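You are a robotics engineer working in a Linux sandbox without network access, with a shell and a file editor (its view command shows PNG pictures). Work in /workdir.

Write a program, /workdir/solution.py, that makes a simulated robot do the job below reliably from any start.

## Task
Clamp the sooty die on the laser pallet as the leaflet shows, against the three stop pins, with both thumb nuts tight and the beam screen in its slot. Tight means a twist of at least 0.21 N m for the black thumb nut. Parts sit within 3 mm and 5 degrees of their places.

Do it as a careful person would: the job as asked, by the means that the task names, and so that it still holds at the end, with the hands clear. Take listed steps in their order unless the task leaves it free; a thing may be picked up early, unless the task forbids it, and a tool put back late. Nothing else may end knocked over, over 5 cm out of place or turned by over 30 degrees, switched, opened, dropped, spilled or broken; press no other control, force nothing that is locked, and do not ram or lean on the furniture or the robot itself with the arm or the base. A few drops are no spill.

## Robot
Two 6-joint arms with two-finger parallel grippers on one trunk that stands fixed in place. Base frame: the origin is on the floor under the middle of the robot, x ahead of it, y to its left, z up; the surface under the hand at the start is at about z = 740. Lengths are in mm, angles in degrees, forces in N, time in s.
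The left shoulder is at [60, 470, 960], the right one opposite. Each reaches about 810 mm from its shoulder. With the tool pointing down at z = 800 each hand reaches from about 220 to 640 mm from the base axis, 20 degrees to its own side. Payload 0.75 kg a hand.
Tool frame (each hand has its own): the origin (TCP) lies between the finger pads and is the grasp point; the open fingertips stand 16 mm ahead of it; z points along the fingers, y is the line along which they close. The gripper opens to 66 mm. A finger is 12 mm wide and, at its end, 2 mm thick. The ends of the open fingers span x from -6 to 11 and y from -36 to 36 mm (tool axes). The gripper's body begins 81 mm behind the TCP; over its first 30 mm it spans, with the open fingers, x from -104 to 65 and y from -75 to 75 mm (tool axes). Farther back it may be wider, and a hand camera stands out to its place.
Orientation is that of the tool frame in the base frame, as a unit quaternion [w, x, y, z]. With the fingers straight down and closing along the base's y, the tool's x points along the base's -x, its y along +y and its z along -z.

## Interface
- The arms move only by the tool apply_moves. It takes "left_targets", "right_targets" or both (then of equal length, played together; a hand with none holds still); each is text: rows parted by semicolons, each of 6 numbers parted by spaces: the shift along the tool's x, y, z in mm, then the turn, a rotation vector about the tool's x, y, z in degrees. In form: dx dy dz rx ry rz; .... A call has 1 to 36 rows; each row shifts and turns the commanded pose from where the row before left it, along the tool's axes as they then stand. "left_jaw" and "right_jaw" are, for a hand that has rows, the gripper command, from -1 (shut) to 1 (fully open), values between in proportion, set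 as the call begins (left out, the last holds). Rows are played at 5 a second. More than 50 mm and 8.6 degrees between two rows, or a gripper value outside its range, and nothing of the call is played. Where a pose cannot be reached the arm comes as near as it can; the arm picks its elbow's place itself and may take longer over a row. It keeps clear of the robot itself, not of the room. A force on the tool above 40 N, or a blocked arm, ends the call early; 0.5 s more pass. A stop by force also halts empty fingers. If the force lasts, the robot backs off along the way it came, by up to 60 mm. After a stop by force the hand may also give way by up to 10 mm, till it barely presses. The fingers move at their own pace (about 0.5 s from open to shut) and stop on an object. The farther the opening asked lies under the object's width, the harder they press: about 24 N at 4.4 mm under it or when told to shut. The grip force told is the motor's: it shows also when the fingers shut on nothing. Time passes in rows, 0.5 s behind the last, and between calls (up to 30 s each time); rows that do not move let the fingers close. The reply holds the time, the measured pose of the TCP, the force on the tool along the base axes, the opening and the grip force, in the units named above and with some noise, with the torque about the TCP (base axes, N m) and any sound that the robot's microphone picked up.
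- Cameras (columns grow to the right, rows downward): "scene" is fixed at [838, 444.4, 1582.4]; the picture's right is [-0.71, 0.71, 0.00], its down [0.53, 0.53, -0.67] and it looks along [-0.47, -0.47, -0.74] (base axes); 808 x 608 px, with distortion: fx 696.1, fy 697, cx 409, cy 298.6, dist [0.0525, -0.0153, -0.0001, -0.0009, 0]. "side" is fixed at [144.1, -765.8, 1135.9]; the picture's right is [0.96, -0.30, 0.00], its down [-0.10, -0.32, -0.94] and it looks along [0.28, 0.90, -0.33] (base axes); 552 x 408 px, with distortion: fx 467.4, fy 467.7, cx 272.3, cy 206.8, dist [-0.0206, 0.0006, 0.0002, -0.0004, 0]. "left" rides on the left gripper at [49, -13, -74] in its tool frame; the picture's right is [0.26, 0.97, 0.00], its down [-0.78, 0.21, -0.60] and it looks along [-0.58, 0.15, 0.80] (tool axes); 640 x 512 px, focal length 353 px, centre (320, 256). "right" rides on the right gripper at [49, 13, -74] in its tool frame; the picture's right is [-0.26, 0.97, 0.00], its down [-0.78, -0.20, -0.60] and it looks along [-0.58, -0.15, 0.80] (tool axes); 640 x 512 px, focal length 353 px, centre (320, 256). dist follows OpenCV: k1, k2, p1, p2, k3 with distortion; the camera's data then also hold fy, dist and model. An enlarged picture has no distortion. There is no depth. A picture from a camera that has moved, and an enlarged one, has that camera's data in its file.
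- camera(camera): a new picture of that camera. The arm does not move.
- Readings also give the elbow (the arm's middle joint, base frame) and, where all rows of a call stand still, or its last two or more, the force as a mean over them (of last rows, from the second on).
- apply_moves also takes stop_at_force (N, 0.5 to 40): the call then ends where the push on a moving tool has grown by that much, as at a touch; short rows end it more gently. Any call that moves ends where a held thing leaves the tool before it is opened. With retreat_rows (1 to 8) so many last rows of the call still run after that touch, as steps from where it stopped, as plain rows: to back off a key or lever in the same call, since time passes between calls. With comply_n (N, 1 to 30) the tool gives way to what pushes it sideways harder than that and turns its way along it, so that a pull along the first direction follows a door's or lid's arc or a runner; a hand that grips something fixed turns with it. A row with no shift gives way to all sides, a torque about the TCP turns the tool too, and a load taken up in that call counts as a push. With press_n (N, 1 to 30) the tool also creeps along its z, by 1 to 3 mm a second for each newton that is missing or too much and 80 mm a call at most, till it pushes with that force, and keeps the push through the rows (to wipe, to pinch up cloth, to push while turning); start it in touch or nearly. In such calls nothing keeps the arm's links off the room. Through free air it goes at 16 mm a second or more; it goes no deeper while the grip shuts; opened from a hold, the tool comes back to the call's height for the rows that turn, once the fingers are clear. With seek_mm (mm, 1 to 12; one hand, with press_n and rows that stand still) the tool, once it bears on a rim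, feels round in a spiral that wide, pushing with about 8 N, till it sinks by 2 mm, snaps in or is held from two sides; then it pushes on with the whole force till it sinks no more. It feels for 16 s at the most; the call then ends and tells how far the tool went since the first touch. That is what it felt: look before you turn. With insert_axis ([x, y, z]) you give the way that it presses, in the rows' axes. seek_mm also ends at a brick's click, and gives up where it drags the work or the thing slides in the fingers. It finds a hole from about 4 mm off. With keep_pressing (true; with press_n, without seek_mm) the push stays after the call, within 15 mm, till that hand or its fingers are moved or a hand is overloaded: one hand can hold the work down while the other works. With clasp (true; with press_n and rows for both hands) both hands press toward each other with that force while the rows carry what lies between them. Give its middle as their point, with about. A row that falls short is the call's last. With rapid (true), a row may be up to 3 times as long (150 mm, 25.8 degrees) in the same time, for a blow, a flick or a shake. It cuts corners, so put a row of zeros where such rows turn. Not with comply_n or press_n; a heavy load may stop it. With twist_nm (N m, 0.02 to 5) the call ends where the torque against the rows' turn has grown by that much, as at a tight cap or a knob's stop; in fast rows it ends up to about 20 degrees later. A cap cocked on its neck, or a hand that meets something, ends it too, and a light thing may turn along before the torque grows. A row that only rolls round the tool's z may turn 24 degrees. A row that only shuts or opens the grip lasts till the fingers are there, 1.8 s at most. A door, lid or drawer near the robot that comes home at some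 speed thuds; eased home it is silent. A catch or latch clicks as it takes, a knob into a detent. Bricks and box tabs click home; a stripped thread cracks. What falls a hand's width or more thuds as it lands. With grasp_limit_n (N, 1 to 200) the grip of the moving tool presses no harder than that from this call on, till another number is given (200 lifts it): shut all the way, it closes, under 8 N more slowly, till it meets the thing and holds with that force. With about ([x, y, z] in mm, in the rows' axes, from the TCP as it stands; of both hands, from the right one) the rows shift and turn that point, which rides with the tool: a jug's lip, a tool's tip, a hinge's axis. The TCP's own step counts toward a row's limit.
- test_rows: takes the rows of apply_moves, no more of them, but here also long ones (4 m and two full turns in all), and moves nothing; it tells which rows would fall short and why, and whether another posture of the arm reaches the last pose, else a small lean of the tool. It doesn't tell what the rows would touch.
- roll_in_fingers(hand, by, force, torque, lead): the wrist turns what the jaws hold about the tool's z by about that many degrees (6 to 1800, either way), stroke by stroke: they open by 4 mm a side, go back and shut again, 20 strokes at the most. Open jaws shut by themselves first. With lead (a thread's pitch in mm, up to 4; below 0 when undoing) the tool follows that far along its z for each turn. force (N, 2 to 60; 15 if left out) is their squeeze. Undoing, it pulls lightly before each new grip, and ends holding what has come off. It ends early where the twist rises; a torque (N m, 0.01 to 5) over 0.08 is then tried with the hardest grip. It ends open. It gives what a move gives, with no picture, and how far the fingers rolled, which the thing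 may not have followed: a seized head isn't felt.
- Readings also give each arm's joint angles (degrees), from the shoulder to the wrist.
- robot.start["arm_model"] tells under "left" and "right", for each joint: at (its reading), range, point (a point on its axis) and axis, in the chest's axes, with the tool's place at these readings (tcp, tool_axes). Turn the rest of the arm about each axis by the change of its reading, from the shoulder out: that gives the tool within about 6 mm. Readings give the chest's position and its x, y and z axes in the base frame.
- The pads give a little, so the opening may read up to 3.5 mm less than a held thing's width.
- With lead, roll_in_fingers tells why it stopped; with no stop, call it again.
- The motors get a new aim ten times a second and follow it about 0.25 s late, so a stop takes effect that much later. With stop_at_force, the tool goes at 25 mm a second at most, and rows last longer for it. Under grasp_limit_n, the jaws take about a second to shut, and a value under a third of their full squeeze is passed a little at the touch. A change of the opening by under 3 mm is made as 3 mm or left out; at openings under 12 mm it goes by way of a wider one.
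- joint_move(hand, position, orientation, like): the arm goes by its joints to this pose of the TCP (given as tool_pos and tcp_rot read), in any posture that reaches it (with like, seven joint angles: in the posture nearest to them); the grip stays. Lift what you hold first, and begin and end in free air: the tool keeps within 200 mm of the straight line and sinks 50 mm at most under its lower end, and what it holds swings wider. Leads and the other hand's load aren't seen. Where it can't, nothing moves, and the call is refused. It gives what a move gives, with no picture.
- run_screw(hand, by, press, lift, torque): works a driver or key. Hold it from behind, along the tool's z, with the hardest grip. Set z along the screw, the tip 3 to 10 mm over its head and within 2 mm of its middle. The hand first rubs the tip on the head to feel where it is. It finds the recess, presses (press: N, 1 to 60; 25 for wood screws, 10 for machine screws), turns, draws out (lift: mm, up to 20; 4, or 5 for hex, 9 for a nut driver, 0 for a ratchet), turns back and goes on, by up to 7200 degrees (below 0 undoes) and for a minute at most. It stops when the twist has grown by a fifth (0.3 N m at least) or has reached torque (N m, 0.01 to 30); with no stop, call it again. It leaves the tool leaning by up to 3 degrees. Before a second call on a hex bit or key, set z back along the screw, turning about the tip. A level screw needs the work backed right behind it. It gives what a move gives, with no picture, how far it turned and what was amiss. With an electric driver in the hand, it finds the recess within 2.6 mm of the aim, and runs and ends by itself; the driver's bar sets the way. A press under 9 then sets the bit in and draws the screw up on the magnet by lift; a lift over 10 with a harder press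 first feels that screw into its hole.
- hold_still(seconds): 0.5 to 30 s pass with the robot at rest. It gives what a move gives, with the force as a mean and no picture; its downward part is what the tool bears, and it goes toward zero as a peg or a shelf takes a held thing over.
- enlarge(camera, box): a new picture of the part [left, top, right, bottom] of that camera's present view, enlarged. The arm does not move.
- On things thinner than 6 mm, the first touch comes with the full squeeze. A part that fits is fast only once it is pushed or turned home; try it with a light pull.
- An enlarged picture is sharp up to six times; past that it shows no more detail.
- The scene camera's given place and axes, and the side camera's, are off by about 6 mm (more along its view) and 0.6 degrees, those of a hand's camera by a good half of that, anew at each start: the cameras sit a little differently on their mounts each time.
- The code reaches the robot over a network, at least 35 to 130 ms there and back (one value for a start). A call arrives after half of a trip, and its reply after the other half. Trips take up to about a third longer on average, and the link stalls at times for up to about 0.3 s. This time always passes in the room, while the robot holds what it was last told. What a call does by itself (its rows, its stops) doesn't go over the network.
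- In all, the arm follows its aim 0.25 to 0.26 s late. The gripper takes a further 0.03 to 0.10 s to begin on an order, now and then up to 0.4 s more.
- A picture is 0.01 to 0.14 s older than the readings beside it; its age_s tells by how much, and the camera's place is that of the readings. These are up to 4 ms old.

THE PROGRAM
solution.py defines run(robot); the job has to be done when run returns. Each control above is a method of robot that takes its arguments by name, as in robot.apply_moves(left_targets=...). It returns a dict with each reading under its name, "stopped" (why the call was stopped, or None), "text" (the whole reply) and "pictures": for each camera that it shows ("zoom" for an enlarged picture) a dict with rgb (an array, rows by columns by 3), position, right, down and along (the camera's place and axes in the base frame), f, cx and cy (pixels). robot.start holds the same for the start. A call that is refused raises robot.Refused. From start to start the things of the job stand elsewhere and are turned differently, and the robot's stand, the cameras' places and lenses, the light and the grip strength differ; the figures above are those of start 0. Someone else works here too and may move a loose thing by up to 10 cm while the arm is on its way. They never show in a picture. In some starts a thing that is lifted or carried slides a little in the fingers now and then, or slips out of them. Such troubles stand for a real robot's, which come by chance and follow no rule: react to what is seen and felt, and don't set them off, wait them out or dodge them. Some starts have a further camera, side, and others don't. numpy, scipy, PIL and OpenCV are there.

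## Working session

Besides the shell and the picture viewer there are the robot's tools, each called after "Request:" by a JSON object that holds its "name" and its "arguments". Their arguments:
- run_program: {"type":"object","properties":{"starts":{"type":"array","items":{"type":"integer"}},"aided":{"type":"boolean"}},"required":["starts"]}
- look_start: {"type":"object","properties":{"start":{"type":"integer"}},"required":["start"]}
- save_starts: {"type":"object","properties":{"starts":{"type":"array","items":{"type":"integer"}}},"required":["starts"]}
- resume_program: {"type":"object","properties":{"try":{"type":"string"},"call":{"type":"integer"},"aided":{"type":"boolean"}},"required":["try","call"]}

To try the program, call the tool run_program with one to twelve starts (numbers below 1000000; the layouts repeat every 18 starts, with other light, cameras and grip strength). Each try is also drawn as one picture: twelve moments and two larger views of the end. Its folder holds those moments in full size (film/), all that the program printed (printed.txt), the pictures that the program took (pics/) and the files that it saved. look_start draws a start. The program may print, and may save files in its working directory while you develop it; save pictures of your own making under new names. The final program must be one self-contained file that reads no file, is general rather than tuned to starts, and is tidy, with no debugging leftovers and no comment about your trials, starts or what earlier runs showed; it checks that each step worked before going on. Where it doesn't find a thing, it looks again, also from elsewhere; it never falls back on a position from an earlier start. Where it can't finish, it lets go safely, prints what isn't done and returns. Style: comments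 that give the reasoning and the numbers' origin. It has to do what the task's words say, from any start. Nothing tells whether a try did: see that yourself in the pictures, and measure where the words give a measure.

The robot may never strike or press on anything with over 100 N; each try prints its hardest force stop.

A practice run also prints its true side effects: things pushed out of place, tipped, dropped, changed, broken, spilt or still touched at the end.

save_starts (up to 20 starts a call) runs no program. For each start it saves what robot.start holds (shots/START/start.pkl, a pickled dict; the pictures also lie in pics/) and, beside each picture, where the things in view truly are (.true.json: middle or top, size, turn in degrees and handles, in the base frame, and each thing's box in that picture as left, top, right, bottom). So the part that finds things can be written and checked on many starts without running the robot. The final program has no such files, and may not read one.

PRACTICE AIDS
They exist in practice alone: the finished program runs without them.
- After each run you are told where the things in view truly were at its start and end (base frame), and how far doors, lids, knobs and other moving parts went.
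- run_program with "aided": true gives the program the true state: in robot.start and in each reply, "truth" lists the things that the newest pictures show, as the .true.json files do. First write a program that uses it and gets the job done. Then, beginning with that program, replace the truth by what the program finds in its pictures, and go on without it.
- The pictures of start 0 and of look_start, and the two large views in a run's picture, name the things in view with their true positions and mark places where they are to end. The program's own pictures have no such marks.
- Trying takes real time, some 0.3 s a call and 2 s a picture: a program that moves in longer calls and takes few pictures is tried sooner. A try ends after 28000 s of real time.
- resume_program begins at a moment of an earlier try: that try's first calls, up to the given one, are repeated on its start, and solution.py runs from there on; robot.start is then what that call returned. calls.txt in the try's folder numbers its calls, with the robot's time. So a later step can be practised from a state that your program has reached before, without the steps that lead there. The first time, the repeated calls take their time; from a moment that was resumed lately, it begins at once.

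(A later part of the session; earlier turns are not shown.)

Request:
{"name": "run_program", "arguments": {"starts": [2,4,7,8,11,12,13,15,16,17,18,23], "aided": true}}

```text
start 2: the program ran to its end; ended at 128 s after 66 calls; force stops 0; side effects: none; picture: runs/013_start2/film.png
truly, at the start (base frame, mm): stop pin middle [503.0, 345.0, 759.0], turned 63.0 degrees; stop pin middle [555.0, 249.0, 759.0], turned 136.0 degrees; stop pin middle [531.0, 133.0, 771.0], turned 6.0 degrees; sooty die middle [439.0, -269.0, 761.0], turned 20.0 degrees; rest bar middle [355.0, 327.0, 746.0], turned 9.0 degrees; heel post middle [547.0, 357.0, 767.0], turned -130.0 degrees; strap clamp middle [360.0, -115.0, 766.0], turned -90.0 degrees; rest bar middle [426.0, 192.0, 762.0], turned 158.0 degrees; heel post middle [453.0, 316.0, 767.0], turned -160.0 degrees; strap clamp middle [360.0, -248.0, 766.0], turned -90.0 degrees; beam screen middle [522.0, -248.0, 787.0], turned -90.0 degrees; black thumb nut middle [316.0, 115.0, 759.0], turned 59.0 degrees; black thumb nut middle [319.0, 4.0, 759.0], turned -96.0 degrees; laser pallet middle [474.0, -20.0, 794.0], turned -90.0 degrees; cream kit board middle [432.0, -20.0, 754.0], turned -90.0 degrees
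truly, at the end (base frame, mm): stop pin middle [503.0, 345.0, 759.0], turned 63.0 degrees; stop pin middle [555.0, 249.0, 759.0], turned 136.0 degrees; stop pin middle [531.0, 133.0, 771.0], turned 6.0 degrees; sooty die middle [439.0, -269.0, 761.0], turned 20.0 degrees; rest bar middle [355.0, 327.0, 746.0], turned 9.0 degrees; heel post middle [547.0, 357.0, 767.0], turned -130.0 degrees; strap clamp middle [360.0, -115.0, 766.0], turned -90.0 degrees; rest bar middle [426.0, 192.0, 762.0], turned 158.0 degrees; heel post middle [453.0, 316.0, 767.0], turned -160.0 degrees; strap clamp middle [360.0, -248.0, 766.0], turned -90.0 degrees; beam screen middle [522.0, -248.0, 787.0], turned -90.0 degrees; black thumb nut middle [316.0, 115.0, 759.0], turned 59.0 degrees; black thumb nut middle [319.0, 4.0, 759.0], turned -96.0 degrees; blue t-shirt middle [643.0, -521.0, 786.0], its own corners (two of the hem, then the upper outer ends) [[686.0, -423.0, 742.0], [667.0, -455.0, 741.0], [603.0, -424.0, 771.0], [617.0, -425.0, 744.0]], the middle of its top edge [622.0, -580.0, 819.0], 12% lying open
  91 calibrate left 0.92 890 [-0.06 -0.5   0.17 -0.12 -0.15  0.02] [1.33 1.35 0.63 0.25 0.27 0.13]
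    99 calibrate left 0.90 857 [ 0.57 -1.09 -0.08 -0.38  0.01  0.05] [1.99 1.35 2.07 0.32 0.17 0.18]
   100 state [-0.03 -0.3   0.27 -1.8  -0.49 -2.02 -7.52 55.56  0.58 -0.19  0.15 -0.23  0.16  0.05 -0.08  0.08 -0.09  0.08  0.08 -0.02  0.03 -0.08  0.02 -0.03 -0.   -0.  ] stand [479.95 -13.28 770.95] [474. -20. 772.]
   105 calibrate left 0.87 961 [ 0.44  0.8   0.85 -0.08 -0.11  0.07] [0.98 1.09 0.69 0.15 0.13 0.11]
   106 q [ 56.06  14.65 101.26   1.3   50.04   2.79] [ 0.16 -0.52  0.24 -0.03 -0.07  0.04]
   112 calibrate left 0.88 855 [-0.86 -0.12 -1.26 -0.27  0.18 -0.06] [0.98 0.85 0.73 0.17 0.14 0.11]
   114 q [ 38.94   4.94 114.38   1.1   46.39   2.64] [ 0.03 -0.37  0.25  0.16  0.01  0.07]
   121 calibrate left 0.92 333 [-0.01 -0.3   0.56 -0.19 -0.08 -0.07] [0.68 0.63 0.61 0.19 0.15 0.11]
   123 q [ 23.26  -5.27 126.92   1.5   44.15   2.29] [ 0.04 -0.3   0.3   0.1  -0.25  0.13]
   132 calibrate left 0.91 394 [-0.35 -0.28  0.36 -0.13 -0.    0.07] [0.59 0.61 0.62 0.18 0.13 0.11]
   134 q [ 18.08  11.66 104.92   1.65  48.87   1.98] [ 0.09  0.24 -0.19  0.11  0.05  0.15]
   144 calibrate left 0.90 647 [-0.63  0.59  0.66  0.12  0.14 -0.01] [0.44 0.45 0.46 0.13 0.12 0.1 ]
   146 q [30.44 22.45 88.29  1.54 54.92  2.2 ] [-0.02  0.3  -0.21  0.2  -0.2  -0.13]
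   162 fingers right 0.99 147 [-5.48 -2.01  2.03]
   193 pallet right 0.88 904 [ 1.12 -9.82 -4.52 -0.96 -1.73 -1.99]
   209 calibrate right 0.90 855 [ 0.38 -0.73  0.15  0.16  0.02  0.2 ] [2.38 2.26 2.13 0.48 0.5  0.52]
   221 calibrate right 0.94 910 [-1.26  0.17 -0.15 -0.19  0.01 -0.03] [2.04 2.07 0.94 0.49 0.48 0.15]
   231 calibrate right 0.90 1099 [ 0.71 -0.89 -0.49 -0.13 -0.07  0.  ] [1.45 1.33 0.58 0.28 0.27 0.14]
   239 calibrate right 0.97 884 [-0.2   0.1  -0.11  0.45 -0.05  0.05] [1.64 1.33 1.8  0.41 0.17 0.17]
   239 state [-0.07 -0.42  0.08  2.37  0.55 -2.37 12.22  2.97  3.51 -0.02 -0.09 -0.34  0.17  0.16  0.06 -0.16  0.06 -0.1   0.04  0.09 -0.03  0.   -0.03  0.03 -0.01  0.01] stand [466.41 -14.21 771.95] [474. -20. 772.]
   246 calibrate right 0.84 845 [-0.16 -1.14  0.7   0.07 -0.12 -0.05] [0.98 1.38 0.97 0.13 0.16 0.11]
   248 q [ 47.4    5.06 114.61  -3.52  44.94   3.86] [-0.28 -0.36  0.64  0.3  -0.33 -0.4 ]
   256 calibrate right 0.68 318 [ 0.45  0.34 -1.3   0.19  0.12  0.13] [0.81 0.76 0.67 0.24 0.15 0.12]
   258 q [ 27.81   4.75 114.94  -2.95  45.07   2.74] [ 0.    0.03  0.02  0.02 -0.28  0.06]

start 4: the program ran to its end; ended at 125 s after 71 calls; force stops 0; side effects: none; picture: runs/013_start4/film.png
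truly, at the start (base frame, mm): stop pin middle [478.0, 380.0, 771.0], turned 61.0 degrees; stop pin middle [581.0, 343.0, 748.0], turned -93.0 degrees; stop pin middle [546.0, 253.0, 771.0], turned -46.0 degrees; sooty die middle [444.0, -148.0, 761.0], turned -90.0 degrees; rest bar middle [408.0, 356.0, 762.0], turned 38.0 degrees; heel post middle [548.0, 446.0, 767.0], turned 66.0 degrees; strap clamp middle [360.0, -15.0, 766.0], turned -90.0 degrees; rest bar middle [388.0, 308.0, 762.0], turned -80.0 degrees; heel post middle [505.0, 463.0, 767.0], turned -28.0 degrees; strap clamp middle [360.0, -148.0, 766.0], turned -90.0 degrees; beam screen middle [522.0, -148.0, 787.0], turned -90.0 degrees; black thumb nut middle [346.0, 228.0, 759.0], turned -122.0 degrees; black thumb nut middle [371.0, 161.0, 759.0], turned -132.0 degrees; laser pallet middle [474.0, 80.0, 794.0], turned -90.0 degrees; cream kit board middle [432.0, 80.0, 754.0], turned -90.0 degrees
truly, at the end (base frame, mm): stop pin middle [478.0, 380.0, 771.0], turned 61.0 degrees; stop pin middle [581.0, 343.0, 748.0], turned -93.0 degrees; stop pin middle [546.0, 253.0, 771.0], turned -46.0 degrees; sooty die middle [444.0, -148.0, 761.0], turned -90.0 degrees; rest bar middle [408.0, 356.0, 762.0], turned 38.0 degrees; heel post middle [548.0, 446.0, 767.0], turned 66.0 degrees; strap clamp middle [360.0, -15.0, 766.0], turned -90.0 degrees; rest bar middle [388.0, 308.0, 762.0], turned -80.0 degrees; heel post middle [505.0, 463.0, 767.0], turned -28.0 degrees; strap clamp middle [360.0, -148.0, 766.0], turned -90.0 degrees; beam screen middle [522.0, -148.0, 787.0], turned -90.0 degrees; black thumb nut middle [346.0, 228.0, 759.0], turned -122.0 degrees; black thumb nut middle [371.0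, 161.0, 759.0], turned -132.0 degrees; blue t-shirt middle [643.0, -421.0, 786.0], its own corners (two of the hem, then the upper outer ends) [[686.0, -323.0, 742.0], [668.0, -355.0, 741.0], [604.0, -324.0, 771.0], [618.0, -325.0, 744.0]], the middle of its top edge [622.0, -479.0, 819.0], 12% lying open
90 810 [ 0.61 -0.35  0.11  0.01  0.12 -0.01] [1.38 1.43 0.67 0.26 0.27 0.13]
    97 calibrate left 0.98 912 [ 0.59  0.08 -0.99  0.03 -0.1  -0.01] [1.4  1.27 1.72 0.43 0.18 0.15]
    97 state [ -0.    -0.46   0.45  -0.9   -1.45   0.54  -9.44 -44.     1.05  -0.02  -0.03   0.     0.38  -0.03  -0.15   0.19  -0.18  -0.02   0.14   0.05   0.04  -0.01  -0.03  -0.    -0.02  -0.01] stand [479.34  84.06 770.57] [474.  80. 772.]
   103 calibrate left 0.90 1010 [-0.2   1.02  0.59 -0.04 -0.05  0.07] [0.91 1.17 0.86 0.15 0.15 0.11]
   105 q [ 49.89   2.93 117.94  -0.21  45.85   1.72] [-0.31 -0.6   0.45  0.41 -0.06 -0.64]
   112 calibrate left 0.90 702 [-0.91  0.74 -1.97 -0.09  0.22 -0.03] [1.07 0.98 0.71 0.2  0.14 0.11]
   114 q [ 29.2   -2.95 124.79  -0.22  44.72   1.71] [-0.49 -0.25  0.23  0.38  0.02 -0.66]
   123 calibrate left 0.89 391 [-0.37  0.08 -0.14 -0.09  0.06 -0.09] [0.69 0.7  0.57 0.2  0.15 0.11]
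   126 q [ 10.69  -8.93 131.66  -0.24  43.48   1.72] [-0.52  0.23 -0.09  0.58  0.22 -0.77]
   138 calibrate left 0.86 462 [-0.31 -0.69 -0.46 -0.26  0.02 -0.04] [0.56 0.59 0.61 0.16 0.13 0.11]
   140 q [  8.17   9.42 109.24  -0.17  47.93   1.05] [-0.47  0.45 -0.74  0.74  0.25 -0.74]
   150 calibrate left 0.89 754 [-0.71  0.51  0.82  0.21  0.18  0.  ] [0.41 0.43 0.43 0.12 0.11 0.1 ]
   152 q [21.85 16.41 98.62  0.46 51.66  0.2 ] [-0.16  0.36 -0.38  0.2  -0.15 -0.1 ]
   168 fingers right 0.98 146 [-1.35 -0.05 -3.61]
   212 pallet right 0.87 889 [-6.5  -7.14 -3.83  0.25  1.29 -1.73]
   225 calibrate right 0.89 878 [ 0.21 -0.4   0.17  0.05  0.04  0.03] [2.34 2.17 2.13 0.49 0.5  0.51]
   235 calibrate right 0.98 969 [-0.12  0.08  0.14  0.13 -0.04  0.  ] [2.04 2.17 0.97 0.49 0.49 0.16]
   245 calibrate right 0.91 1008 [ 0.47  0.36 -0.21  0.17 -0.02  0.01] [1.51 1.4  0.6  0.26 0.26 0.14]
   250 calibrate right 0.93 914 [ 0.19  0.11  0.27  0.09 -0.05 -0.01] [0.55 0.57 0.5  0.13 0.13 0.12]
   250 state [ 0.04  0.27 -0.33 -0.6  -0.43 -0.76  9.57 -1.28  1.95 -0.11 -0.1   0.8   0.15  0.38 -0.01  0.13 -0.09 -0.03  0.01 -0.02  0.06  0.03  0.13  0.03 -0.01  0.  ] stand [478.73  77.97 769.83] [474.  80. 772.]
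   256 calibrate right 0.87 1043 [-0.05  1.05  0.38 -0.12 -0.05 -0.01] [0.99 2.16 0.9  0.31 0.14 0.12]
   258 q [53.05 16.69 97.66  0.58 51.5   1.28] [ 0.2  -0.48  0.16  0.05  0.17 -0.05]
   263 calibrate right 0.66 297 [ 0.21  0.43 -0.96  0.16  0.01  0.08] [1.22 0.81 1.01 0.21 0.18 0.11]
   265 q [ 36.86  12.89 102.78   0.14  50.22   1.96] [-0.08 -0.22  0.19  0.09 -0.18  0.03]

start 7: the program ran to its end; ended at 130 s after 70 calls; force stops 0; side effects: none; picture: runs/013_start7/film.png
truly, at the start (base frame, mm): stop pin middle [544.0, 408.0, 759.0], turned 21.0 degrees; stop pin middle [504.0, 363.0, 759.0], turned -100.0 degrees; stop pin middle [526.0, 207.0, 771.0], turned -118.0 degrees; sooty die middle [444.0, -198.0, 761.0], turned -90.0 degrees; rest bar middle [443.0, 382.0, 750.0], turned 180.0 degrees; heel post middle [379.0, 298.0, 779.0], turned 0.0 degrees; strap clamp middle [360.0, -65.0, 766.0], turned -90.0 degrees; rest bar middle [416.0, 251.0, 762.0], turned -173.0 degrees; heel post middle [481.0, 258.0, 779.0], turned 75.0 degrees; strap clamp middle [360.0, -198.0, 766.0], turned -90.0 degrees; beam screen middle [522.0, -198.0, 787.0], turned -90.0 degrees; black thumb nut middle [376.0, 137.0, 759.0], turned -101.0 degrees; black thumb nut middle [281.0, 80.0, 747.0], turned 73.0 degrees; cream kit board middle [432.0, 30.0, 754.0], turned -90.0 degrees; laser pallet middle [474.0, 30.0, 794.0], turned -90.0 degrees
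truly, at the end (base frame, mm): stop pin middle [544.0, 408.0, 759.0], turned 21.0 degrees; stop pin middle [504.0, 363.0, 759.0], turned -100.0 degrees; stop pin middle [526.0, 207.0, 771.0], turned -118.0 degrees; sooty die middle [444.0, -198.0, 761.0], turned -90.0 degrees; rest bar middle [443.0, 382.0, 750.0], turned 180.0 degrees; heel post middle [379.0, 298.0, 779.0], turned 0.0 degrees; strap clamp middle [360.0, -65.0, 766.0], turned -90.0 degrees; rest bar middle [416.0, 251.0, 762.0], turned -173.0 degrees; heel post middle [481.0, 258.0, 779.0], turned 75.0 degrees; strap clamp middle [360.0, -198.0, 766.0], turned -90.0 degrees; beam screen middle [522.0, -198.0, 787.0], turned -90.0 degrees; black thumb nut middle [376.0, 137.0, 759.0], turned -101.0 degrees; black thumb nut middle [281.0, 80.0, 747.0], turned 73.0 degrees; blue t-shirt middle [643.0, -471.0, 786.0], its own corners (two of the hem, then the upper outer ends) [[686.0, -373.0, 742.0], [667.0, -405.0, 741.0], [603.0, -374.0, 771.0], [617.0, -375.0, 744.0]], the middle of its top edge [622.0, -530.0, 819.0], 12% lying open
alibrate left 0.88 822 [ 0.4   0.19  0.53 -0.13  0.02 -0.01] [1.33 1.47 0.67 0.25 0.27 0.13]
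   102 calibrate left 0.91 885 [ 0.37 -1.62  0.32 -0.5  -0.08  0.06] [1.64 1.37 1.93 0.38 0.17 0.17]
   102 state [ 0.04 -0.29 -0.16 -0.49 -0.58 -2.73 -9.86  4.85  0.3  -0.21  0.25  0.41  0.38  0.01 -0.09  0.16 -0.02  0.11  0.14  0.02  0.02 -0.13  0.05 -0.03 -0.02 -0.02] stand [477.53  32.82 771.93] [474.  30. 772.]
   106 calibrate left 0.90 961 [ 0.43  0.88  0.89 -0.06 -0.11  0.07] [0.95 1.12 0.78 0.15 0.14 0.11]
   108 q [ 53.87   8.07 110.46  -0.74  47.44   4.87] [-0.04 -0.44  0.46  0.19 -0.08 -0.27]
   118 calibrate left 0.87 817 [-1.61  0.19 -1.71 -0.28  0.22 -0.14] [1.04 0.9  0.72 0.18 0.14 0.11]
   121 q [ 35.22   0.29 120.49  -0.85  45.23   5.11] [-0.38 -0.32  0.1   0.28  0.09 -0.52]
   132 calibrate left 0.90 365 [ 0.15  0.04  0.19 -0.06 -0.03 -0.09] [0.68 0.66 0.58 0.19 0.15 0.11]
   134 q [ 17.8   -7.89 129.99  -0.22  43.75   4.25] [-0.18 -0.25  0.3   0.09 -0.06 -0.12]
   145 calibrate left 0.87 443 [-1.03  0.22 -0.26 -0.06  0.21 -0.03] [0.58 0.62 0.61 0.17 0.13 0.11]
   147 q [ 13.71   9.61 107.78  -0.3   48.36   3.89] [-0.07  0.47 -0.29  0.4  -0.11 -0.3 ]
   157 calibrate left 0.84 655 [-0.82  0.42  0.85  0.21  0.19  0.01] [0.43 0.44 0.44 0.12 0.11 0.1 ]
   159 q [26.83 18.9  94.2  -0.15 52.84  3.42] [ 0.02  0.1  -0.05  0.2  -0.18  0.06]
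   176 fingers right 0.99 147 [-8.14 -1.92  3.67]
   208 pallet right 0.87 879 [-11.18  -3.85  -7.48  -0.23   1.44   2.54]
   224 calibrate right 0.90 834 [ 0.86  1.55  0.33  0.15 -0.08  0.02] [2.46 2.31 2.23 0.49 0.5  0.51]
   236 calibrate right 0.92 893 [ 1.93  2.36  0.06 -0.1  -0.04 -0.01] [1.98 2.05 0.78 0.48 0.48 0.15]
   246 calibrate right 0.91 1111 [ 0.4   0.88 -0.39 -0.01  0.06  0.06] [1.4  1.45 0.56 0.28 0.27 0.14]
   255 calibrate right 0.93 881 [ 0.9  -0.77 -0.35 -0.18 -0.09  0.11] [2.14 1.3  1.9  0.4  0.16 0.19]
   255 state [-0.03 -0.22  0.33 -1.41 -1.28  2.3  -4.87  9.23  3.92 -0.15 -0.23 -0.27  1.95  0.26 -0.13 -0.02  0.05  0.09 -0.01  0.03  0.05 -0.01  0.02 -0.01 -0.03  0.03] stand [481.61  25.26 769.87] [474.  30. 772.]
   261 calibrate right 0.85 884 [-1.29 -2.28 -0.12  0.16 -0.1  -0.03] [1.02 1.38 0.91 0.13 0.16 0.12]
   263 q [ 48.65  13.01 104.88   1.31  48.16  -2.56] [ 0.24 -0.86  0.26 -0.18  0.6   0.63]
   270 calibrate right 0.65 309 [ 0.18  0.91 -0.84  0.24  0.13  0.15] [0.76 0.65 0.65 0.22 0.14 0.11]
   271 q [ 31.03  11.43 106.98   1.62  47.9   -3.4 ] [ 0.03 -0.83  0.58  0.05  0.07  0.2 ]

start 8: the program ran to its end; ended at 129 s after 68 calls; force stops 0; side effects: none; picture: runs/013_start8/film.png
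truly, at the start (base frame, mm): stop pin middle [521.0, 453.0, 759.0], turned -17.0 degrees; stop pin middle [486.0, 436.0, 771.0], turned 122.0 degrees; stop pin middle [462.0, 303.0, 771.0], turned -90.0 degrees; sooty die middle [394.0, -98.0, 761.0], turned -90.0 degrees; rest bar middle [360.0, 459.0, 759.0], turned 162.0 degrees; heel post middle [319.0, 369.0, 779.0], turned 121.0 degrees; strap clamp middle [310.0, 35.0, 766.0], turned -90.0 degrees; rest bar middle [434.0, 325.0, 762.0], turned 3.0 degrees; heel post middle [365.0, 341.0, 779.0], turned -90.0 degrees; strap clamp middle [310.0, -98.0, 766.0], turned -90.0 degrees; beam screen middle [472.0, -98.0, 787.0], turned -90.0 degrees; black thumb nut middle [270.0, 210.0, 759.0], turned 123.0 degrees; black thumb nut middle [292.0, 117.0, 759.0], turned -32.0 degrees; laser pallet middle [424.0, 130.0, 794.0], turned -90.0 degrees; cream kit board middle [382.0, 130.0, 754.0], turned -90.0 degrees; pallet leaflet middle [660.0, 27.0, 873.0], turned -88.0 degrees
truly, at the end (base frame, mm): stop pin middle [521.0, 453.0, 759.0], turned -17.0 degrees; stop pin middle [486.0, 436.0, 771.0], turned 122.0 degrees; stop pin middle [462.0, 303.0, 771.0], turned -90.0 degrees; sooty die middle [394.0, -98.0, 761.0], turned -90.0 degrees; rest bar middle [360.0, 459.0, 759.0], turned 162.0 degrees; heel post middle [319.0, 369.0, 779.0], turned 121.0 degrees; strap clamp middle [310.0, 35.0, 766.0], turned -90.0 degrees; rest bar middle [434.0, 325.0, 762.0], turned 3.0 degrees; heel post middle [365.0, 341.0, 779.0], turned -90.0 degrees; strap clamp middle [310.0, -98.0, 766.0], turned -90.0 degrees; beam screen middle [472.0, -98.0, 787.0], turned -90.0 degrees; black thumb nut middle [270.0, 210.0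, 759.0], turned 123.0 degrees; black thumb nut middle [292.0, 117.0, 759.0], turned -32.0 degrees; blue t-shirt middle [593.0, -371.0, 786.0], its own corners (two of the hem, then the upper outer ends) [[636.0, -273.0, 742.0], [617.0, -305.0, 741.0], [553.0, -274.0, 771.0], [567.0, -275.0, 744.0]], the middle of its top edge [572.0, -430.0, 819.0], 12% lying open; laser pallet middle [424.0, 130.0, 794.0], turned -90.0 degrees; cream kit board middle [382.0, 130.0, 754.0], turned -90.0 degrees
 [-0.13 -0.65  1.27 -0.19  0.18  0.08] [1.39 1.67 1.89 0.31 0.43 0.2 ]
   101 calibrate left 0.98 847 [ 0.38 -0.49  0.3   0.2  -0.03  0.02] [1.25 1.42 1.3  0.36 0.19 0.16]
   102 state [ -0.03  -0.28   0.32  -0.69  -0.65   0.49  42.88 -93.95   0.56   0.18  -0.22   0.25  -0.04  -0.25  -0.55  -0.17  -0.11  -0.02   0.27  -0.06   0.1   -0.04   0.07   0.02  -0.02  -0.01] stand [424.9  131.74 771.07] [424. 130. 772.]
   108 calibrate left 0.86 1007 [ 0.86  1.4   1.11 -0.14 -0.04  0.09] [0.69 0.94 0.77 0.14 0.15 0.11]
   110 q [ 48.94  -9.34 132.35   1.41  42.61  -1.45] [ 0.24 -0.56  0.35  0.1   0.14 -0.03]
   119 calibrate left 0.88 616 [-1.16  0.37 -2.04 -0.19  0.34 -0.12] [0.93 0.93 0.64 0.23 0.15 0.12]
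   121 q [ 23.98 -15.25 137.66   1.04  43.25  -1.42] [-0.31 -0.1   0.2   0.46 -0.02 -0.48]
   134 calibrate left 0.80 338 [-0.04  0.38  0.1   0.06  0.19 -0.08] [0.7  0.7  0.58 0.22 0.16 0.11]
   135 q [  0.95 -18.9  141.37   1.34  43.16  -1.97] [-0.14 -0.24  0.26  0.23  0.17 -0.14]
   144 calibrate left 0.81 417 [-1.02 -0.08 -0.38 -0.04  0.36 -0.1 ] [0.55 0.57 0.61 0.16 0.13 0.11]
   146 q [  0.93   0.9  120.53   1.06  44.19  -1.27] [-0.24  0.12  0.    0.33 -0.06 -0.46]
   154 calibrate left 0.88 789 [-0.85  0.31  0.83  0.22  0.25 -0.03] [0.41 0.42 0.42 0.12 0.11 0.1 ]
   156 q [ 17.06   6.43 113.26   1.27  46.11  -1.66] [ 0.14 -0.25  0.45  0.21 -0.41 -0.13]
   177 fingers right 0.98 146 [ 0.98  2.19 -4.64]
   216 pallet right 0.89 906 [ -2.12 -14.61  -5.04  -1.62   1.14  -0.04]
   230 calibrate right 0.90 953 [0.68 0.26 0.08 0.05 0.   0.03] [2.35 2.13 2.15 0.49 0.5  0.51]
   240 calibrate right 0.95 988 [ 0.35  0.23  0.73 -0.2  -0.29  0.04] [2.06 2.2  1.03 0.49 0.49 0.16]
   249 calibrate right 0.89 1057 [-0.73  0.91  0.11  0.15  0.11  0.02] [1.62 1.43 0.63 0.26 0.25 0.14]
   254 calibrate right 0.91 945 [ 0.08  0.17  0.02  0.12 -0.08 -0.02] [0.54 0.56 0.48 0.13 0.13 0.12]
   254 state [ 0.03 -0.11 -0.39 -1.07 -1.74  0.98 -4.18  1.94 -4.42  0.04  0.07  0.38  0.06  0.41  0.02 -0.19  0.03  0.04  0.18 -0.02 -0.01  0.04 -0.01  0.04 -0.03 -0.  ] stand [433.14 127.06 772.43] [424. 130. 772.]
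   260 calibrate right 0.83 1030 [ 0.54 -0.17 -0.17  0.04  0.04  0.07] [1.01 2.11 0.88 0.31 0.14 0.12]
   262 q [60.15 19.15 93.55  1.05 54.9  -0.39] [ 0.16 -0.72  0.31 -0.09  0.11  0.17]
   268 calibrate right 0.67 298 [ 0.1   0.28 -0.69  0.17  0.15  0.06] [1.16 0.77 1.02 0.2  0.18 0.12]
   270 q [ 44.43  12.33 103.72   0.92  51.66  -0.47] [ 0.01 -0.5   0.14 -0.04  0.03  0.19]

start 11: the program ran to its end; ended at 125 s after 70 calls; force stops 0; side effects: none; picture: runs/013_start11/film.png
truly, at the start (base frame, mm): stop pin middle [563.0, 321.0, 759.0], turned -42.0 degrees; stop pin middle [485.0, 282.0, 771.0], turned 77.0 degrees; stop pin middle [574.0, 217.0, 748.0], turned -90.0 degrees; sooty die middle [435.0, -274.0, 761.0], turned 92.0 degrees; rest bar middle [372.0, 300.0, 762.0], turned -90.0 degrees; heel post middle [421.0, 357.0, 767.0], turned -61.0 degrees; strap clamp middle [360.0, -65.0, 766.0], turned -90.0 degrees; rest bar middle [364.0, 387.0, 750.0], turned 64.0 degrees; heel post middle [365.0, 271.0, 779.0], turned 81.0 degrees; strap clamp middle [360.0, -198.0, 766.0], turned -90.0 degrees; beam screen middle [522.0, -198.0, 787.0], turned -90.0 degrees; black thumb nut middle [298.0, 128.0, 753.0], turned -95.0 degrees; black thumb nut middle [301.0, -16.0, 753.0], turned -93.0 degrees; cream kit board middle [432.0, 30.0, 754.0], turned -90.0 degrees; laser pallet middle [474.0, 30.0, 794.0], turned -90.0 degrees; blue t-shirt middle [643.0, -471.0, 786.0], its own corners (two of the hem, then the upper outer ends) [[686.0, -373.0, 742.0], [667.0, -405.0, 741.0], [603.0, -374.0, 771.0], [617.0, -375.0, 744.0]], the middle of its top edge [622.0, -530.0, 819.0], 12% lying open
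truly, at the end (base frame, mm): stop pin middle [563.0, 321.0, 759.0], turned -42.0 degrees; stop pin middle [485.0, 282.0, 771.0], turned 77.0 degrees; stop pin middle [574.0, 217.0, 748.0], turned -90.0 degrees; sooty die middle [435.0, -274.0, 761.0], turned 92.0 degrees; rest bar middle [372.0, 300.0, 762.0], turned -90.0 degrees; heel post middle [421.0, 357.0, 767.0], turned -61.0 degrees; strap clamp middle [360.0, -65.0, 766.0], turned -90.0 degrees; rest bar middle [364.0, 387.0, 750.0], turned 64.0 degrees; heel post middle [365.0, 271.0, 779.0], turned 81.0 degrees; strap clamp middle [360.0, -198.0, 766.0], turned -90.0 degrees; beam screen middle [522.0, -198.0, 787.0], turned -90.0 degrees; black thumb nut middle [298.0, 128.0, 753.0], turned -95.0 degrees; black thumb nut middle [301.0, -16.0, 753.0], turned -93.0 degrees; blue t-shirt middle [643.0, -471.0, 786.0], its own corners (two of the hem, then the upper outer ends) [[686.0, -373.0, 742.0], [667.0, -405.0, 741.0], [603.0, -374.0, 771.0], [617.0, -375.0, 744.0]], the middle of its top edge [622.0, -530.0, 819.0], 12% lying open
.1  -1.53  0.02 -0.17  0.04 -0.05] [1.32 1.41 0.64 0.25 0.27 0.13]
    98 calibrate left 0.94 874 [-1.26 -0.92  1.56  0.11 -0.04  0.01] [1.57 1.45 1.92 0.36 0.17 0.17]
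    98 state [-0.08 -0.45 -0.08  1.09  2.62  2.16  2.16  7.76  0.48 -0.57  0.57  0.56  0.39 -0.19  0.16  0.05 -0.07 -0.09  0.09  0.09 -0.04 -0.12  0.07  0.01 -0.02 -0.03] stand [465.46  30.19 771.17] [474.  30. 772.]
   103 calibrate left 0.90 978 [ 0.13  0.64  1.09 -0.03 -0.09  0.03] [1.   1.16 0.81 0.15 0.14 0.11]
   105 q [ 54.56   8.28 111.57  -2.41  43.08  -1.39] [ 0.59 -0.38  0.28 -0.14  0.12  0.77]
   113 calibrate left 0.92 810 [-0.78  1.42 -0.8  -0.07 -0.13  0.07] [1.07 0.96 0.75 0.18 0.14 0.11]
   115 q [ 35.82   0.47 121.43  -2.61  41.19  -0.83] [ 0.16 -0.95  0.71 -0.05 -0.11  0.4 ]
   125 calibrate left 0.80 273 [-0.06  0.07 -0.49 -0.2  -0.13 -0.08] [0.68 0.66 0.59 0.19 0.15 0.11]
   127 q [ 18.5   -8.41 131.77  -2.35  39.09  -0.96] [-0.   -0.75  0.28  0.14  0.65  0.05]
   139 calibrate left 0.81 399 [-0.22  0.06 -0.12 -0.1   0.03 -0.  ] [0.58 0.64 0.62 0.19 0.13 0.11]
   141 q [ 14.08   9.22 109.57  -1.98  43.63  -1.83] [ 0.18 -0.14  0.13  0.2   0.23  0.22]
   149 calibrate left 0.89 663 [-0.14  0.26  0.26  0.03  0.01 -0.01] [0.42 0.44 0.44 0.13 0.11 0.1 ]
   151 q [27.61 17.99 96.79 -2.24 47.61 -1.5 ] [ 0.09  0.27 -0.58  0.34  0.61 -0.13]
   169 fingers right 1.00 149 [-0.94  3.53 -2.57]
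   213 pallet right 0.89 925 [  4.74 -12.31 -13.96  -1.77   2.    -0.62]
   227 calibrate right 0.92 974 [ 0.52 -0.52  0.27  0.03 -0.03  0.05] [2.5  2.31 2.32 0.5  0.51 0.51]
   235 calibrate right 0.99 914 [ 0.75 -1.09 -1.07 -0.06 -0.35 -0.06] [2.37 2.6  1.96 0.54 0.64 0.3 ]
   244 calibrate right 0.92 1095 [ 0.23  0.83  0.08  0.15 -0.02 -0.06] [1.46 1.43 0.8  0.38 0.26 0.14]
   251 calibrate right 0.95 971 [ 0.5  -0.19  0.15  0.03 -0.13  0.01] [0.87 0.8  0.63 0.22 0.15 0.14]
   251 state [ -0.06  -0.42  -0.3   -0.3   -1.89  -1.16 -22.68   2.79   0.44   0.02  -0.02  -0.56  -0.1   -0.03  -0.23  -0.08  -0.04  -0.05  -0.    -0.02   0.12  -0.07   0.07   0.01  -0.04   0.01] stand [485.62  29.97 777.27] [474.  30. 772.]
   256 calibrate right 0.85 988 [ 0.19 -1.65  0.8   0.16 -0.17 -0.06] [1.19 1.34 1.02 0.14 0.15 0.11]
   257 q [ 50.83  10.67 106.42  -1.56  50.11   4.33] [-0.52 -0.23  0.24  0.44 -0.01 -0.86]
   263 calibrate right 0.61 296 [ 0.27  0.56 -1.26  0.21 -0.01  0.15] [0.81 0.75 0.66 0.22 0.13 0.11]
   264 q [ 32.36   9.36 108.12  -0.65  49.65   2.07] [ 0.17 -0.5   0.52  0.14  0.01  0.32]

start 12: the program ran to its end; ended at 133 s after 69 calls; force stops 0; side effects: none; picture: runs/013_start12/film.png
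truly, at the start (base frame, mm): stop pin middle [562.0, 315.0, 771.0], turned -90.0 degrees; stop pin middle [639.0, 259.0, 748.0], turned 86.0 degrees; stop pin middle [512.0, 175.0, 771.0], turned -69.0 degrees; sooty die middle [496.0, -249.0, 761.0], turned 146.0 degrees; rest bar middle [514.0, 239.0, 762.0], turned 174.0 degrees; heel post middle [605.0, 350.0, 767.0], turned -29.0 degrees; strap clamp middle [410.0, -65.0, 766.0], turned -90.0 degrees; rest bar middle [436.0, 364.0, 758.0], turned -27.0 degrees; heel post middle [478.0, 334.0, 779.0], turned 132.0 degrees; strap clamp middle [410.0, -198.0, 766.0], turned -90.0 degrees; beam screen middle [572.0, -198.0, 787.0], turned -90.0 degrees; black thumb nut middle [410.0, 115.0, 759.0], turned -90.0 degrees; black thumb nut middle [367.0, 26.0, 759.0], turned -173.0 degrees; cream kit board middle [482.0, 30.0, 754.0], turned -90.0 degrees; laser pallet middle [524.0, 30.0, 794.0], turned -90.0 degrees
truly, at the end (base frame, mm): stop pin middle [562.0, 315.0, 771.0], turned -90.0 degrees; stop pin middle [639.0, 259.0, 748.0], turned 86.0 degrees; stop pin middle [512.0, 175.0, 771.0], turned -69.0 degrees; sooty die middle [496.0, -249.0, 761.0], turned 146.0 degrees; rest bar middle [514.0, 239.0, 762.0], turned 174.0 degrees; heel post middle [605.0, 350.0, 767.0], turned -29.0 degrees; strap clamp middle [410.0, -65.0, 766.0], turned -90.0 degrees; rest bar middle [436.0, 364.0, 758.0], turned -27.0 degrees; heel post middle [478.0, 334.0, 779.0], turned 132.0 degrees; strap clamp middle [410.0, -198.0, 766.0], turned -90.0 degrees; beam screen middle [572.0, -198.0, 787.0], turned -90.0 degrees; black thumb nut middle [410.0, 115.0, 759.0], turned -90.0 degrees; black thumb nut middle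 [367.0, 26.0, 759.0], turned -173.0 degrees
brate left 0.93 917 [0.49 0.29 0.26 0.1  0.11 0.03] [1.35 1.39 0.68 0.25 0.28 0.13]
   108 calibrate left 0.97 887 [ 1.11 -0.6  -1.39  0.   -0.04  0.04] [2.11 1.28 2.12 0.33 0.17 0.18]
   109 state [ -0.01  -0.22  -0.12  -0.19  -2.16   0.44 -65.35   6.08   0.39  -0.14   0.07   0.36   0.43   0.08  -0.06   0.2   -0.11  -0.02   0.1    0.03   0.01  -0.07  -0.04   0.    -0.01  -0.01] stand [532.87  31.45 771.14] [524.  30. 772.]
   115 calibrate left 0.89 1018 [ 0.25  1.39  0.59 -0.01 -0.05  0.08] [0.87 1.12 0.7  0.14 0.14 0.11]
   117 q [ 48.45  13.19 102.78  -0.73  51.92   0.8 ] [ 0.02 -0.68  0.45  0.23 -0.15 -0.21]
   127 calibrate left 0.90 731 [ 0.31  0.32 -0.07 -0.03 -0.12  0.04] [0.96 0.79 0.68 0.19 0.13 0.11]
   129 q [ 30.53   6.77 111.33  -0.21  49.54  -0.32] [ 0.2  -0.05 -0.09 -0.16  0.02  0.47]
   140 calibrate left 0.85 300 [-0.14  0.47 -0.71 -0.05  0.1  -0.01] [0.67 0.61 0.57 0.18 0.14 0.11]
   142 q [ 15.2    0.28 119.86  -0.36  47.36   0.22] [-0.05 -0.37  0.18  0.04  0.24 -0.03]
   152 calibrate left 0.82 402 [-0.55 -0.2  -0.14 -0.06  0.16 -0.04] [0.59 0.62 0.63 0.18 0.13 0.11]
   154 q [11.84 17.88 94.89 -0.09 54.65 -0.68] [ 0.23  0.22 -0.1  -0.01 -0.02  0.51]
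   163 calibrate left 0.80 599 [-0.87 -0.01  0.21 -0.02  0.31 -0.04] [0.43 0.45 0.45 0.12 0.11 0.1 ]
   165 q [24.09 26.75 80.56 -0.13 60.07 -0.58] [ 0.13  0.27 -0.08  0.01 -0.08  0.3 ]
   183 fingers right 0.97 145 [-0.06  4.3   6.26]
   226 pallet right 0.88 879 [ -4.94 -11.28  -7.48  -2.11  -0.37  -0.32]
   244 calibrate right 0.93 879 [ 1.52  0.15 -0.95  0.44 -0.15  0.2 ] [3.87 2.79 3.37 0.74 0.52 0.73]
   252 calibrate right 0.99 888 [ 0.02 -0.4   0.38  0.17 -0.16  0.  ] [1.98 2.   0.87 0.48 0.48 0.16]
   260 calibrate right 0.93 1017 [ 0.51 -0.12 -0.46 -0.03 -0.01  0.  ] [1.45 1.17 0.57 0.27 0.27 0.14]
   268 calibrate right 0.95 914 [-0.11  0.2   0.36  0.07 -0.05  0.  ] [0.53 0.54 0.48 0.13 0.13 0.12]
   268 state [-0.06 -0.14 -0.18  1.79 -1.01 -0.79  1.8   1.17  3.1   0.01  0.01 -0.8   0.12  0.09 -0.08 -0.03 -0.23 -0.03  0.07  0.02 -0.08  0.08  0.18  0.02 -0.02  0.  ] stand [524.79  36.1  771.35] [524.  30. 772.]
   274 calibrate right 0.88 895 [-0.26 -0.98  1.19  0.15 -0.13 -0.07] [0.98 1.79 0.86 0.25 0.15 0.12]
   276 q [47.01 17.57 98.35 -2.34 50.5   2.36] [-0.01 -0.51  0.47 -0.19  0.02  0.1 ]
   283 calibrate right 0.61 252 [ 0.29  0.25 -1.1  -0.07  0.07  0.11] [1.   0.76 0.85 0.21 0.16 0.11]
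   285 q [30.34 17.49 98.75 -2.13 50.71  1.5 ] [ 0.16 -0.66  0.28 -0.05 -0.17  0.29]

start 13: the program ran to its end; ended at 134 s after 71 calls; force stops 0; side effects: none; picture: runs/013_start13/film.png
truly, at the start (base frame, mm): stop pin middle [493.0, 375.0, 771.0], turned 9.0 degrees; stop pin middle [447.0, 292.0, 771.0], turned -44.0 degrees; stop pin middle [432.0, 251.0, 771.0], turned 23.0 degrees; sooty die middle [394.0, -148.0, 761.0], turned -90.0 degrees; rest bar middle [358.0, 373.0, 762.0], turned -5.0 degrees; heel post middle [487.0, 421.0, 767.0], turned 177.0 degrees; strap clamp middle [310.0, -15.0, 766.0], turned -90.0 degrees; rest bar middle [414.0, 350.0, 762.0], turned 21.0 degrees; heel post middle [538.0, 293.0, 749.0], turned 96.0 degrees; strap clamp middle [310.0, -148.0, 766.0], turned -90.0 degrees; beam screen middle [472.0, -148.0, 787.0], turned -90.0 degrees; black thumb nut middle [312.0, 206.0, 759.0], turned -86.0 degrees; black thumb nut middle [275.0, 101.0, 759.0], turned -177.0 degrees; laser pallet middle [424.0, 80.0, 794.0], turned -90.0 degrees; cream kit board middle [382.0, 80.0, 754.0], turned -90.0 degrees; pallet leaflet middle [706.0, 27.0, 873.0], turned -75.0 degrees
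truly, at the end (base frame, mm): stop pin middle [493.0, 375.0, 771.0], turned 9.0 degrees; stop pin middle [447.0, 292.0, 771.0], turned -44.0 degrees; stop pin middle [432.0, 251.0, 771.0], turned 23.0 degrees; sooty die middle [394.0, -148.0, 761.0], turned -90.0 degrees; rest bar middle [358.0, 373.0, 762.0], turned -5.0 degrees; heel post middle [487.0, 421.0, 767.0], turned 177.0 degrees; strap clamp middle [310.0, -15.0, 766.0], turned -90.0 degrees; rest bar middle [414.0, 350.0, 762.0], turned 21.0 degrees; heel post middle [538.0, 293.0, 749.0], turned 96.0 degrees; strap clamp middle [310.0, -148.0, 766.0], turned -90.0 degrees; beam screen middle [472.0, -148.0, 787.0], turned -90.0 degrees; black thumb nut middle [312.0, 206.0, 759.0], turned -86.0 degrees; black thumb nut middle [275.0, 101.0, 759.0], turned -177.0 degrees; blue t-shirt middle [593.0, -421.0, 786.0], its own corners (two of the hem, then the upper outer ends) [[636.0, -323.0, 742.0], [617.0, -355.0, 741.0], [553.0, -324.0, 771.0], [567.0, -325.0, 744.0]], the middle of its top edge [572.0, -480.0, 819.0], 12% lying open
3  0.54  1.59  0.05  0.22  0.09] [1.6  2.08 2.45 0.32 0.49 0.24]
   106 calibrate left 0.96 884 [-0.06 -0.44  0.7   0.38  0.01 -0.01] [1.28 1.33 1.21 0.34 0.19 0.16]
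   107 state [ -0.06  -0.01   0.14  -0.69   0.11  -0.23  43.37 -45.14   1.78   0.04  -0.07   0.3    0.36   0.06  -0.37   0.1   -0.08   0.01   0.13  -0.06   0.09  -0.05   0.1    0.04  -0.01  -0.02] stand [424.35  83.07 770.05] [424.  80. 772.]
   113 calibrate left 0.84 908 [ 0.72  1.31  0.65 -0.08 -0.09  0.08] [0.71 0.89 0.67 0.14 0.15 0.11]
   115 q [ 54.81  -3.05 125.33   0.28  42.46   0.83] [ 0.14 -0.35  0.02  0.1   0.38  0.29]
   125 calibrate left 0.88 755 [-0.76  1.07 -0.09 -0.08 -0.05  0.  ] [0.97 0.9  0.67 0.19 0.15 0.11]
   126 q [ 32.64 -11.26 133.72   0.18  42.4    1.19] [-0.35 -0.15  0.18  0.2   0.   -0.26]
   137 calibrate left 0.88 375 [-0.23  0.07 -0.69 -0.17  0.11 -0.05] [0.71 0.64 0.59 0.21 0.16 0.11]
   139 q [ 10.78 -18.79 140.66   0.8   42.89   0.1 ] [ 0.33 -0.15  0.3  -0.26  0.08  0.53]
   148 calibrate left 0.86 460 [-0.57 -0.58 -0.88 -0.31  0.21 -0.1 ] [0.56 0.53 0.6  0.15 0.13 0.11]
   150 q [  8.37   0.74 120.31   0.44  43.93   0.49] [-0.21  0.3  -0.2   0.3  -0.16 -0.28]
   158 calibrate left 0.88 790 [-0.71  0.73  0.88  0.2   0.21  0.01] [0.42 0.42 0.43 0.12 0.11 0.1 ]
   160 q [ 23.53   8.31 110.37   0.84  46.24  -0.25] [ 0.19  0.2  -0.22 -0.03 -0.05  0.32]
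   180 fingers right 0.98 145 [-0.21 -1.41  1.63]
   217 pallet right 0.90 974 [ 7.7  -9.93 -2.69 -1.58 -1.98 -0.87]
   234 calibrate right 0.88 913 [ 1.02 -0.4   0.35 -0.08  0.1   0.05] [2.36 2.24 2.13 0.49 0.51 0.52]
   247 calibrate right 0.99 1024 [ 0.27 -0.43  0.51  0.06 -0.77 -0.11] [2.38 2.67 2.05 0.54 0.66 0.31]
   259 calibrate right 0.92 1063 [ 0.46  0.54  0.38  0.37 -0.12 -0.08] [1.46 1.49 0.83 0.38 0.26 0.15]
   267 calibrate right 0.95 930 [ 0.75 -0.08 -0.32  0.05 -0.18 -0.06] [0.89 0.81 0.6  0.21 0.14 0.14]
   268 state [-0.05 -0.22  0.08  2.44 -0.28 -1.76 -1.44  2.64  0.9   0.13  0.19 -0.95  0.06  0.   -0.22 -0.18 -0.06 -0.07  0.05  0.03  0.15 -0.11 -0.13  0.02 -0.06 -0.02] stand [417.64  85.03 770.87] [424.  80. 772.]
   276 calibrate right 0.85 1046 [ 0.41 -0.93  0.16  0.19 -0.08 -0.03] [1.12 1.32 0.95 0.14 0.15 0.11]
   278 q [ 59.07  12.52 104.65  -3.43  48.47   2.94] [ 0.02 -0.34  0.28  0.24 -0.01 -0.15]
   285 calibrate right 0.65 258 [-0.76 -0.03 -0.9   0.23 -0.01  0.04] [0.81 0.74 0.68 0.21 0.13 0.11]
   287 q [ 41.91   6.75 112.38  -3.26  46.34   2.44] [-0.34  0.1  -0.04  0.27  0.04 -0.19]

start 15: the program ran to its end; ended at 129 s after 72 calls; force stops 0; side effects: none; picture: runs/013_start15/film.png
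truly, at the start (base frame, mm): stop pin middle [545.0, 459.0, 759.0], turned -116.0 degrees; stop pin middle [621.0, 391.0, 759.0], turned 106.0 degrees; stop pin middle [562.0, 253.0, 771.0], turned -90.0 degrees; sooty die middle [476.0, -136.0, 761.0], turned 102.0 degrees; rest bar middle [487.0, 353.0, 762.0], turned 118.0 degrees; heel post middle [589.0, 429.0, 767.0], turned 158.0 degrees; strap clamp middle [410.0, -15.0, 766.0], turned -90.0 degrees; rest bar middle [465.0, 416.0, 750.0], turned 82.0 degrees; heel post middle [616.0, 343.0, 767.0], turned -129.0 degrees; strap clamp middle [410.0, -148.0, 766.0], turned -90.0 degrees; beam screen middle [572.0, -148.0, 787.0], turned -90.0 degrees; black thumb nut middle [410.0, 219.0, 759.0], turned 109.0 degrees; black thumb nut middle [393.0, 97.0, 759.0], turned -171.0 degrees; cream kit board middle [482.0, 80.0, 754.0], turned -90.0 degrees; laser pallet middle [524.0, 80.0, 794.0], turned -90.0 degrees
truly, at the end (base frame, mm): stop pin middle [545.0, 459.0, 759.0], turned -116.0 degrees; stop pin middle [621.0, 391.0, 759.0], turned 106.0 degrees; stop pin middle [562.0, 253.0, 771.0], turned -90.0 degrees; sooty die middle [476.0, -136.0, 761.0], turned 102.0 degrees; rest bar middle [487.0, 353.0, 762.0], turned 118.0 degrees; heel post middle [589.0, 429.0, 767.0], turned 158.0 degrees; strap clamp middle [410.0, -15.0, 766.0], turned -90.0 degrees; rest bar middle [465.0, 416.0, 750.0], turned 82.0 degrees; heel post middle [616.0, 343.0, 767.0], turned -129.0 degrees; strap clamp middle [410.0, -148.0, 766.0], turned -90.0 degrees; beam screen middle [572.0, -148.0, 787.0], turned -90.0 degrees; black thumb nut middle [410.0, 219.0, 759.0], turned 109.0 degrees; black thumb nut middle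 [393.0, 97.0, 759.0], turned -171.0 degrees
 left 0.92 901 [-0.07  0.62  0.36  0.11  0.19  0.02] [1.34 1.33 0.61 0.26 0.28 0.13]
   102 calibrate left 0.98 911 [ 1.28 -0.54 -1.61 -0.12 -0.08  0.07] [1.77 1.23 1.99 0.33 0.17 0.17]
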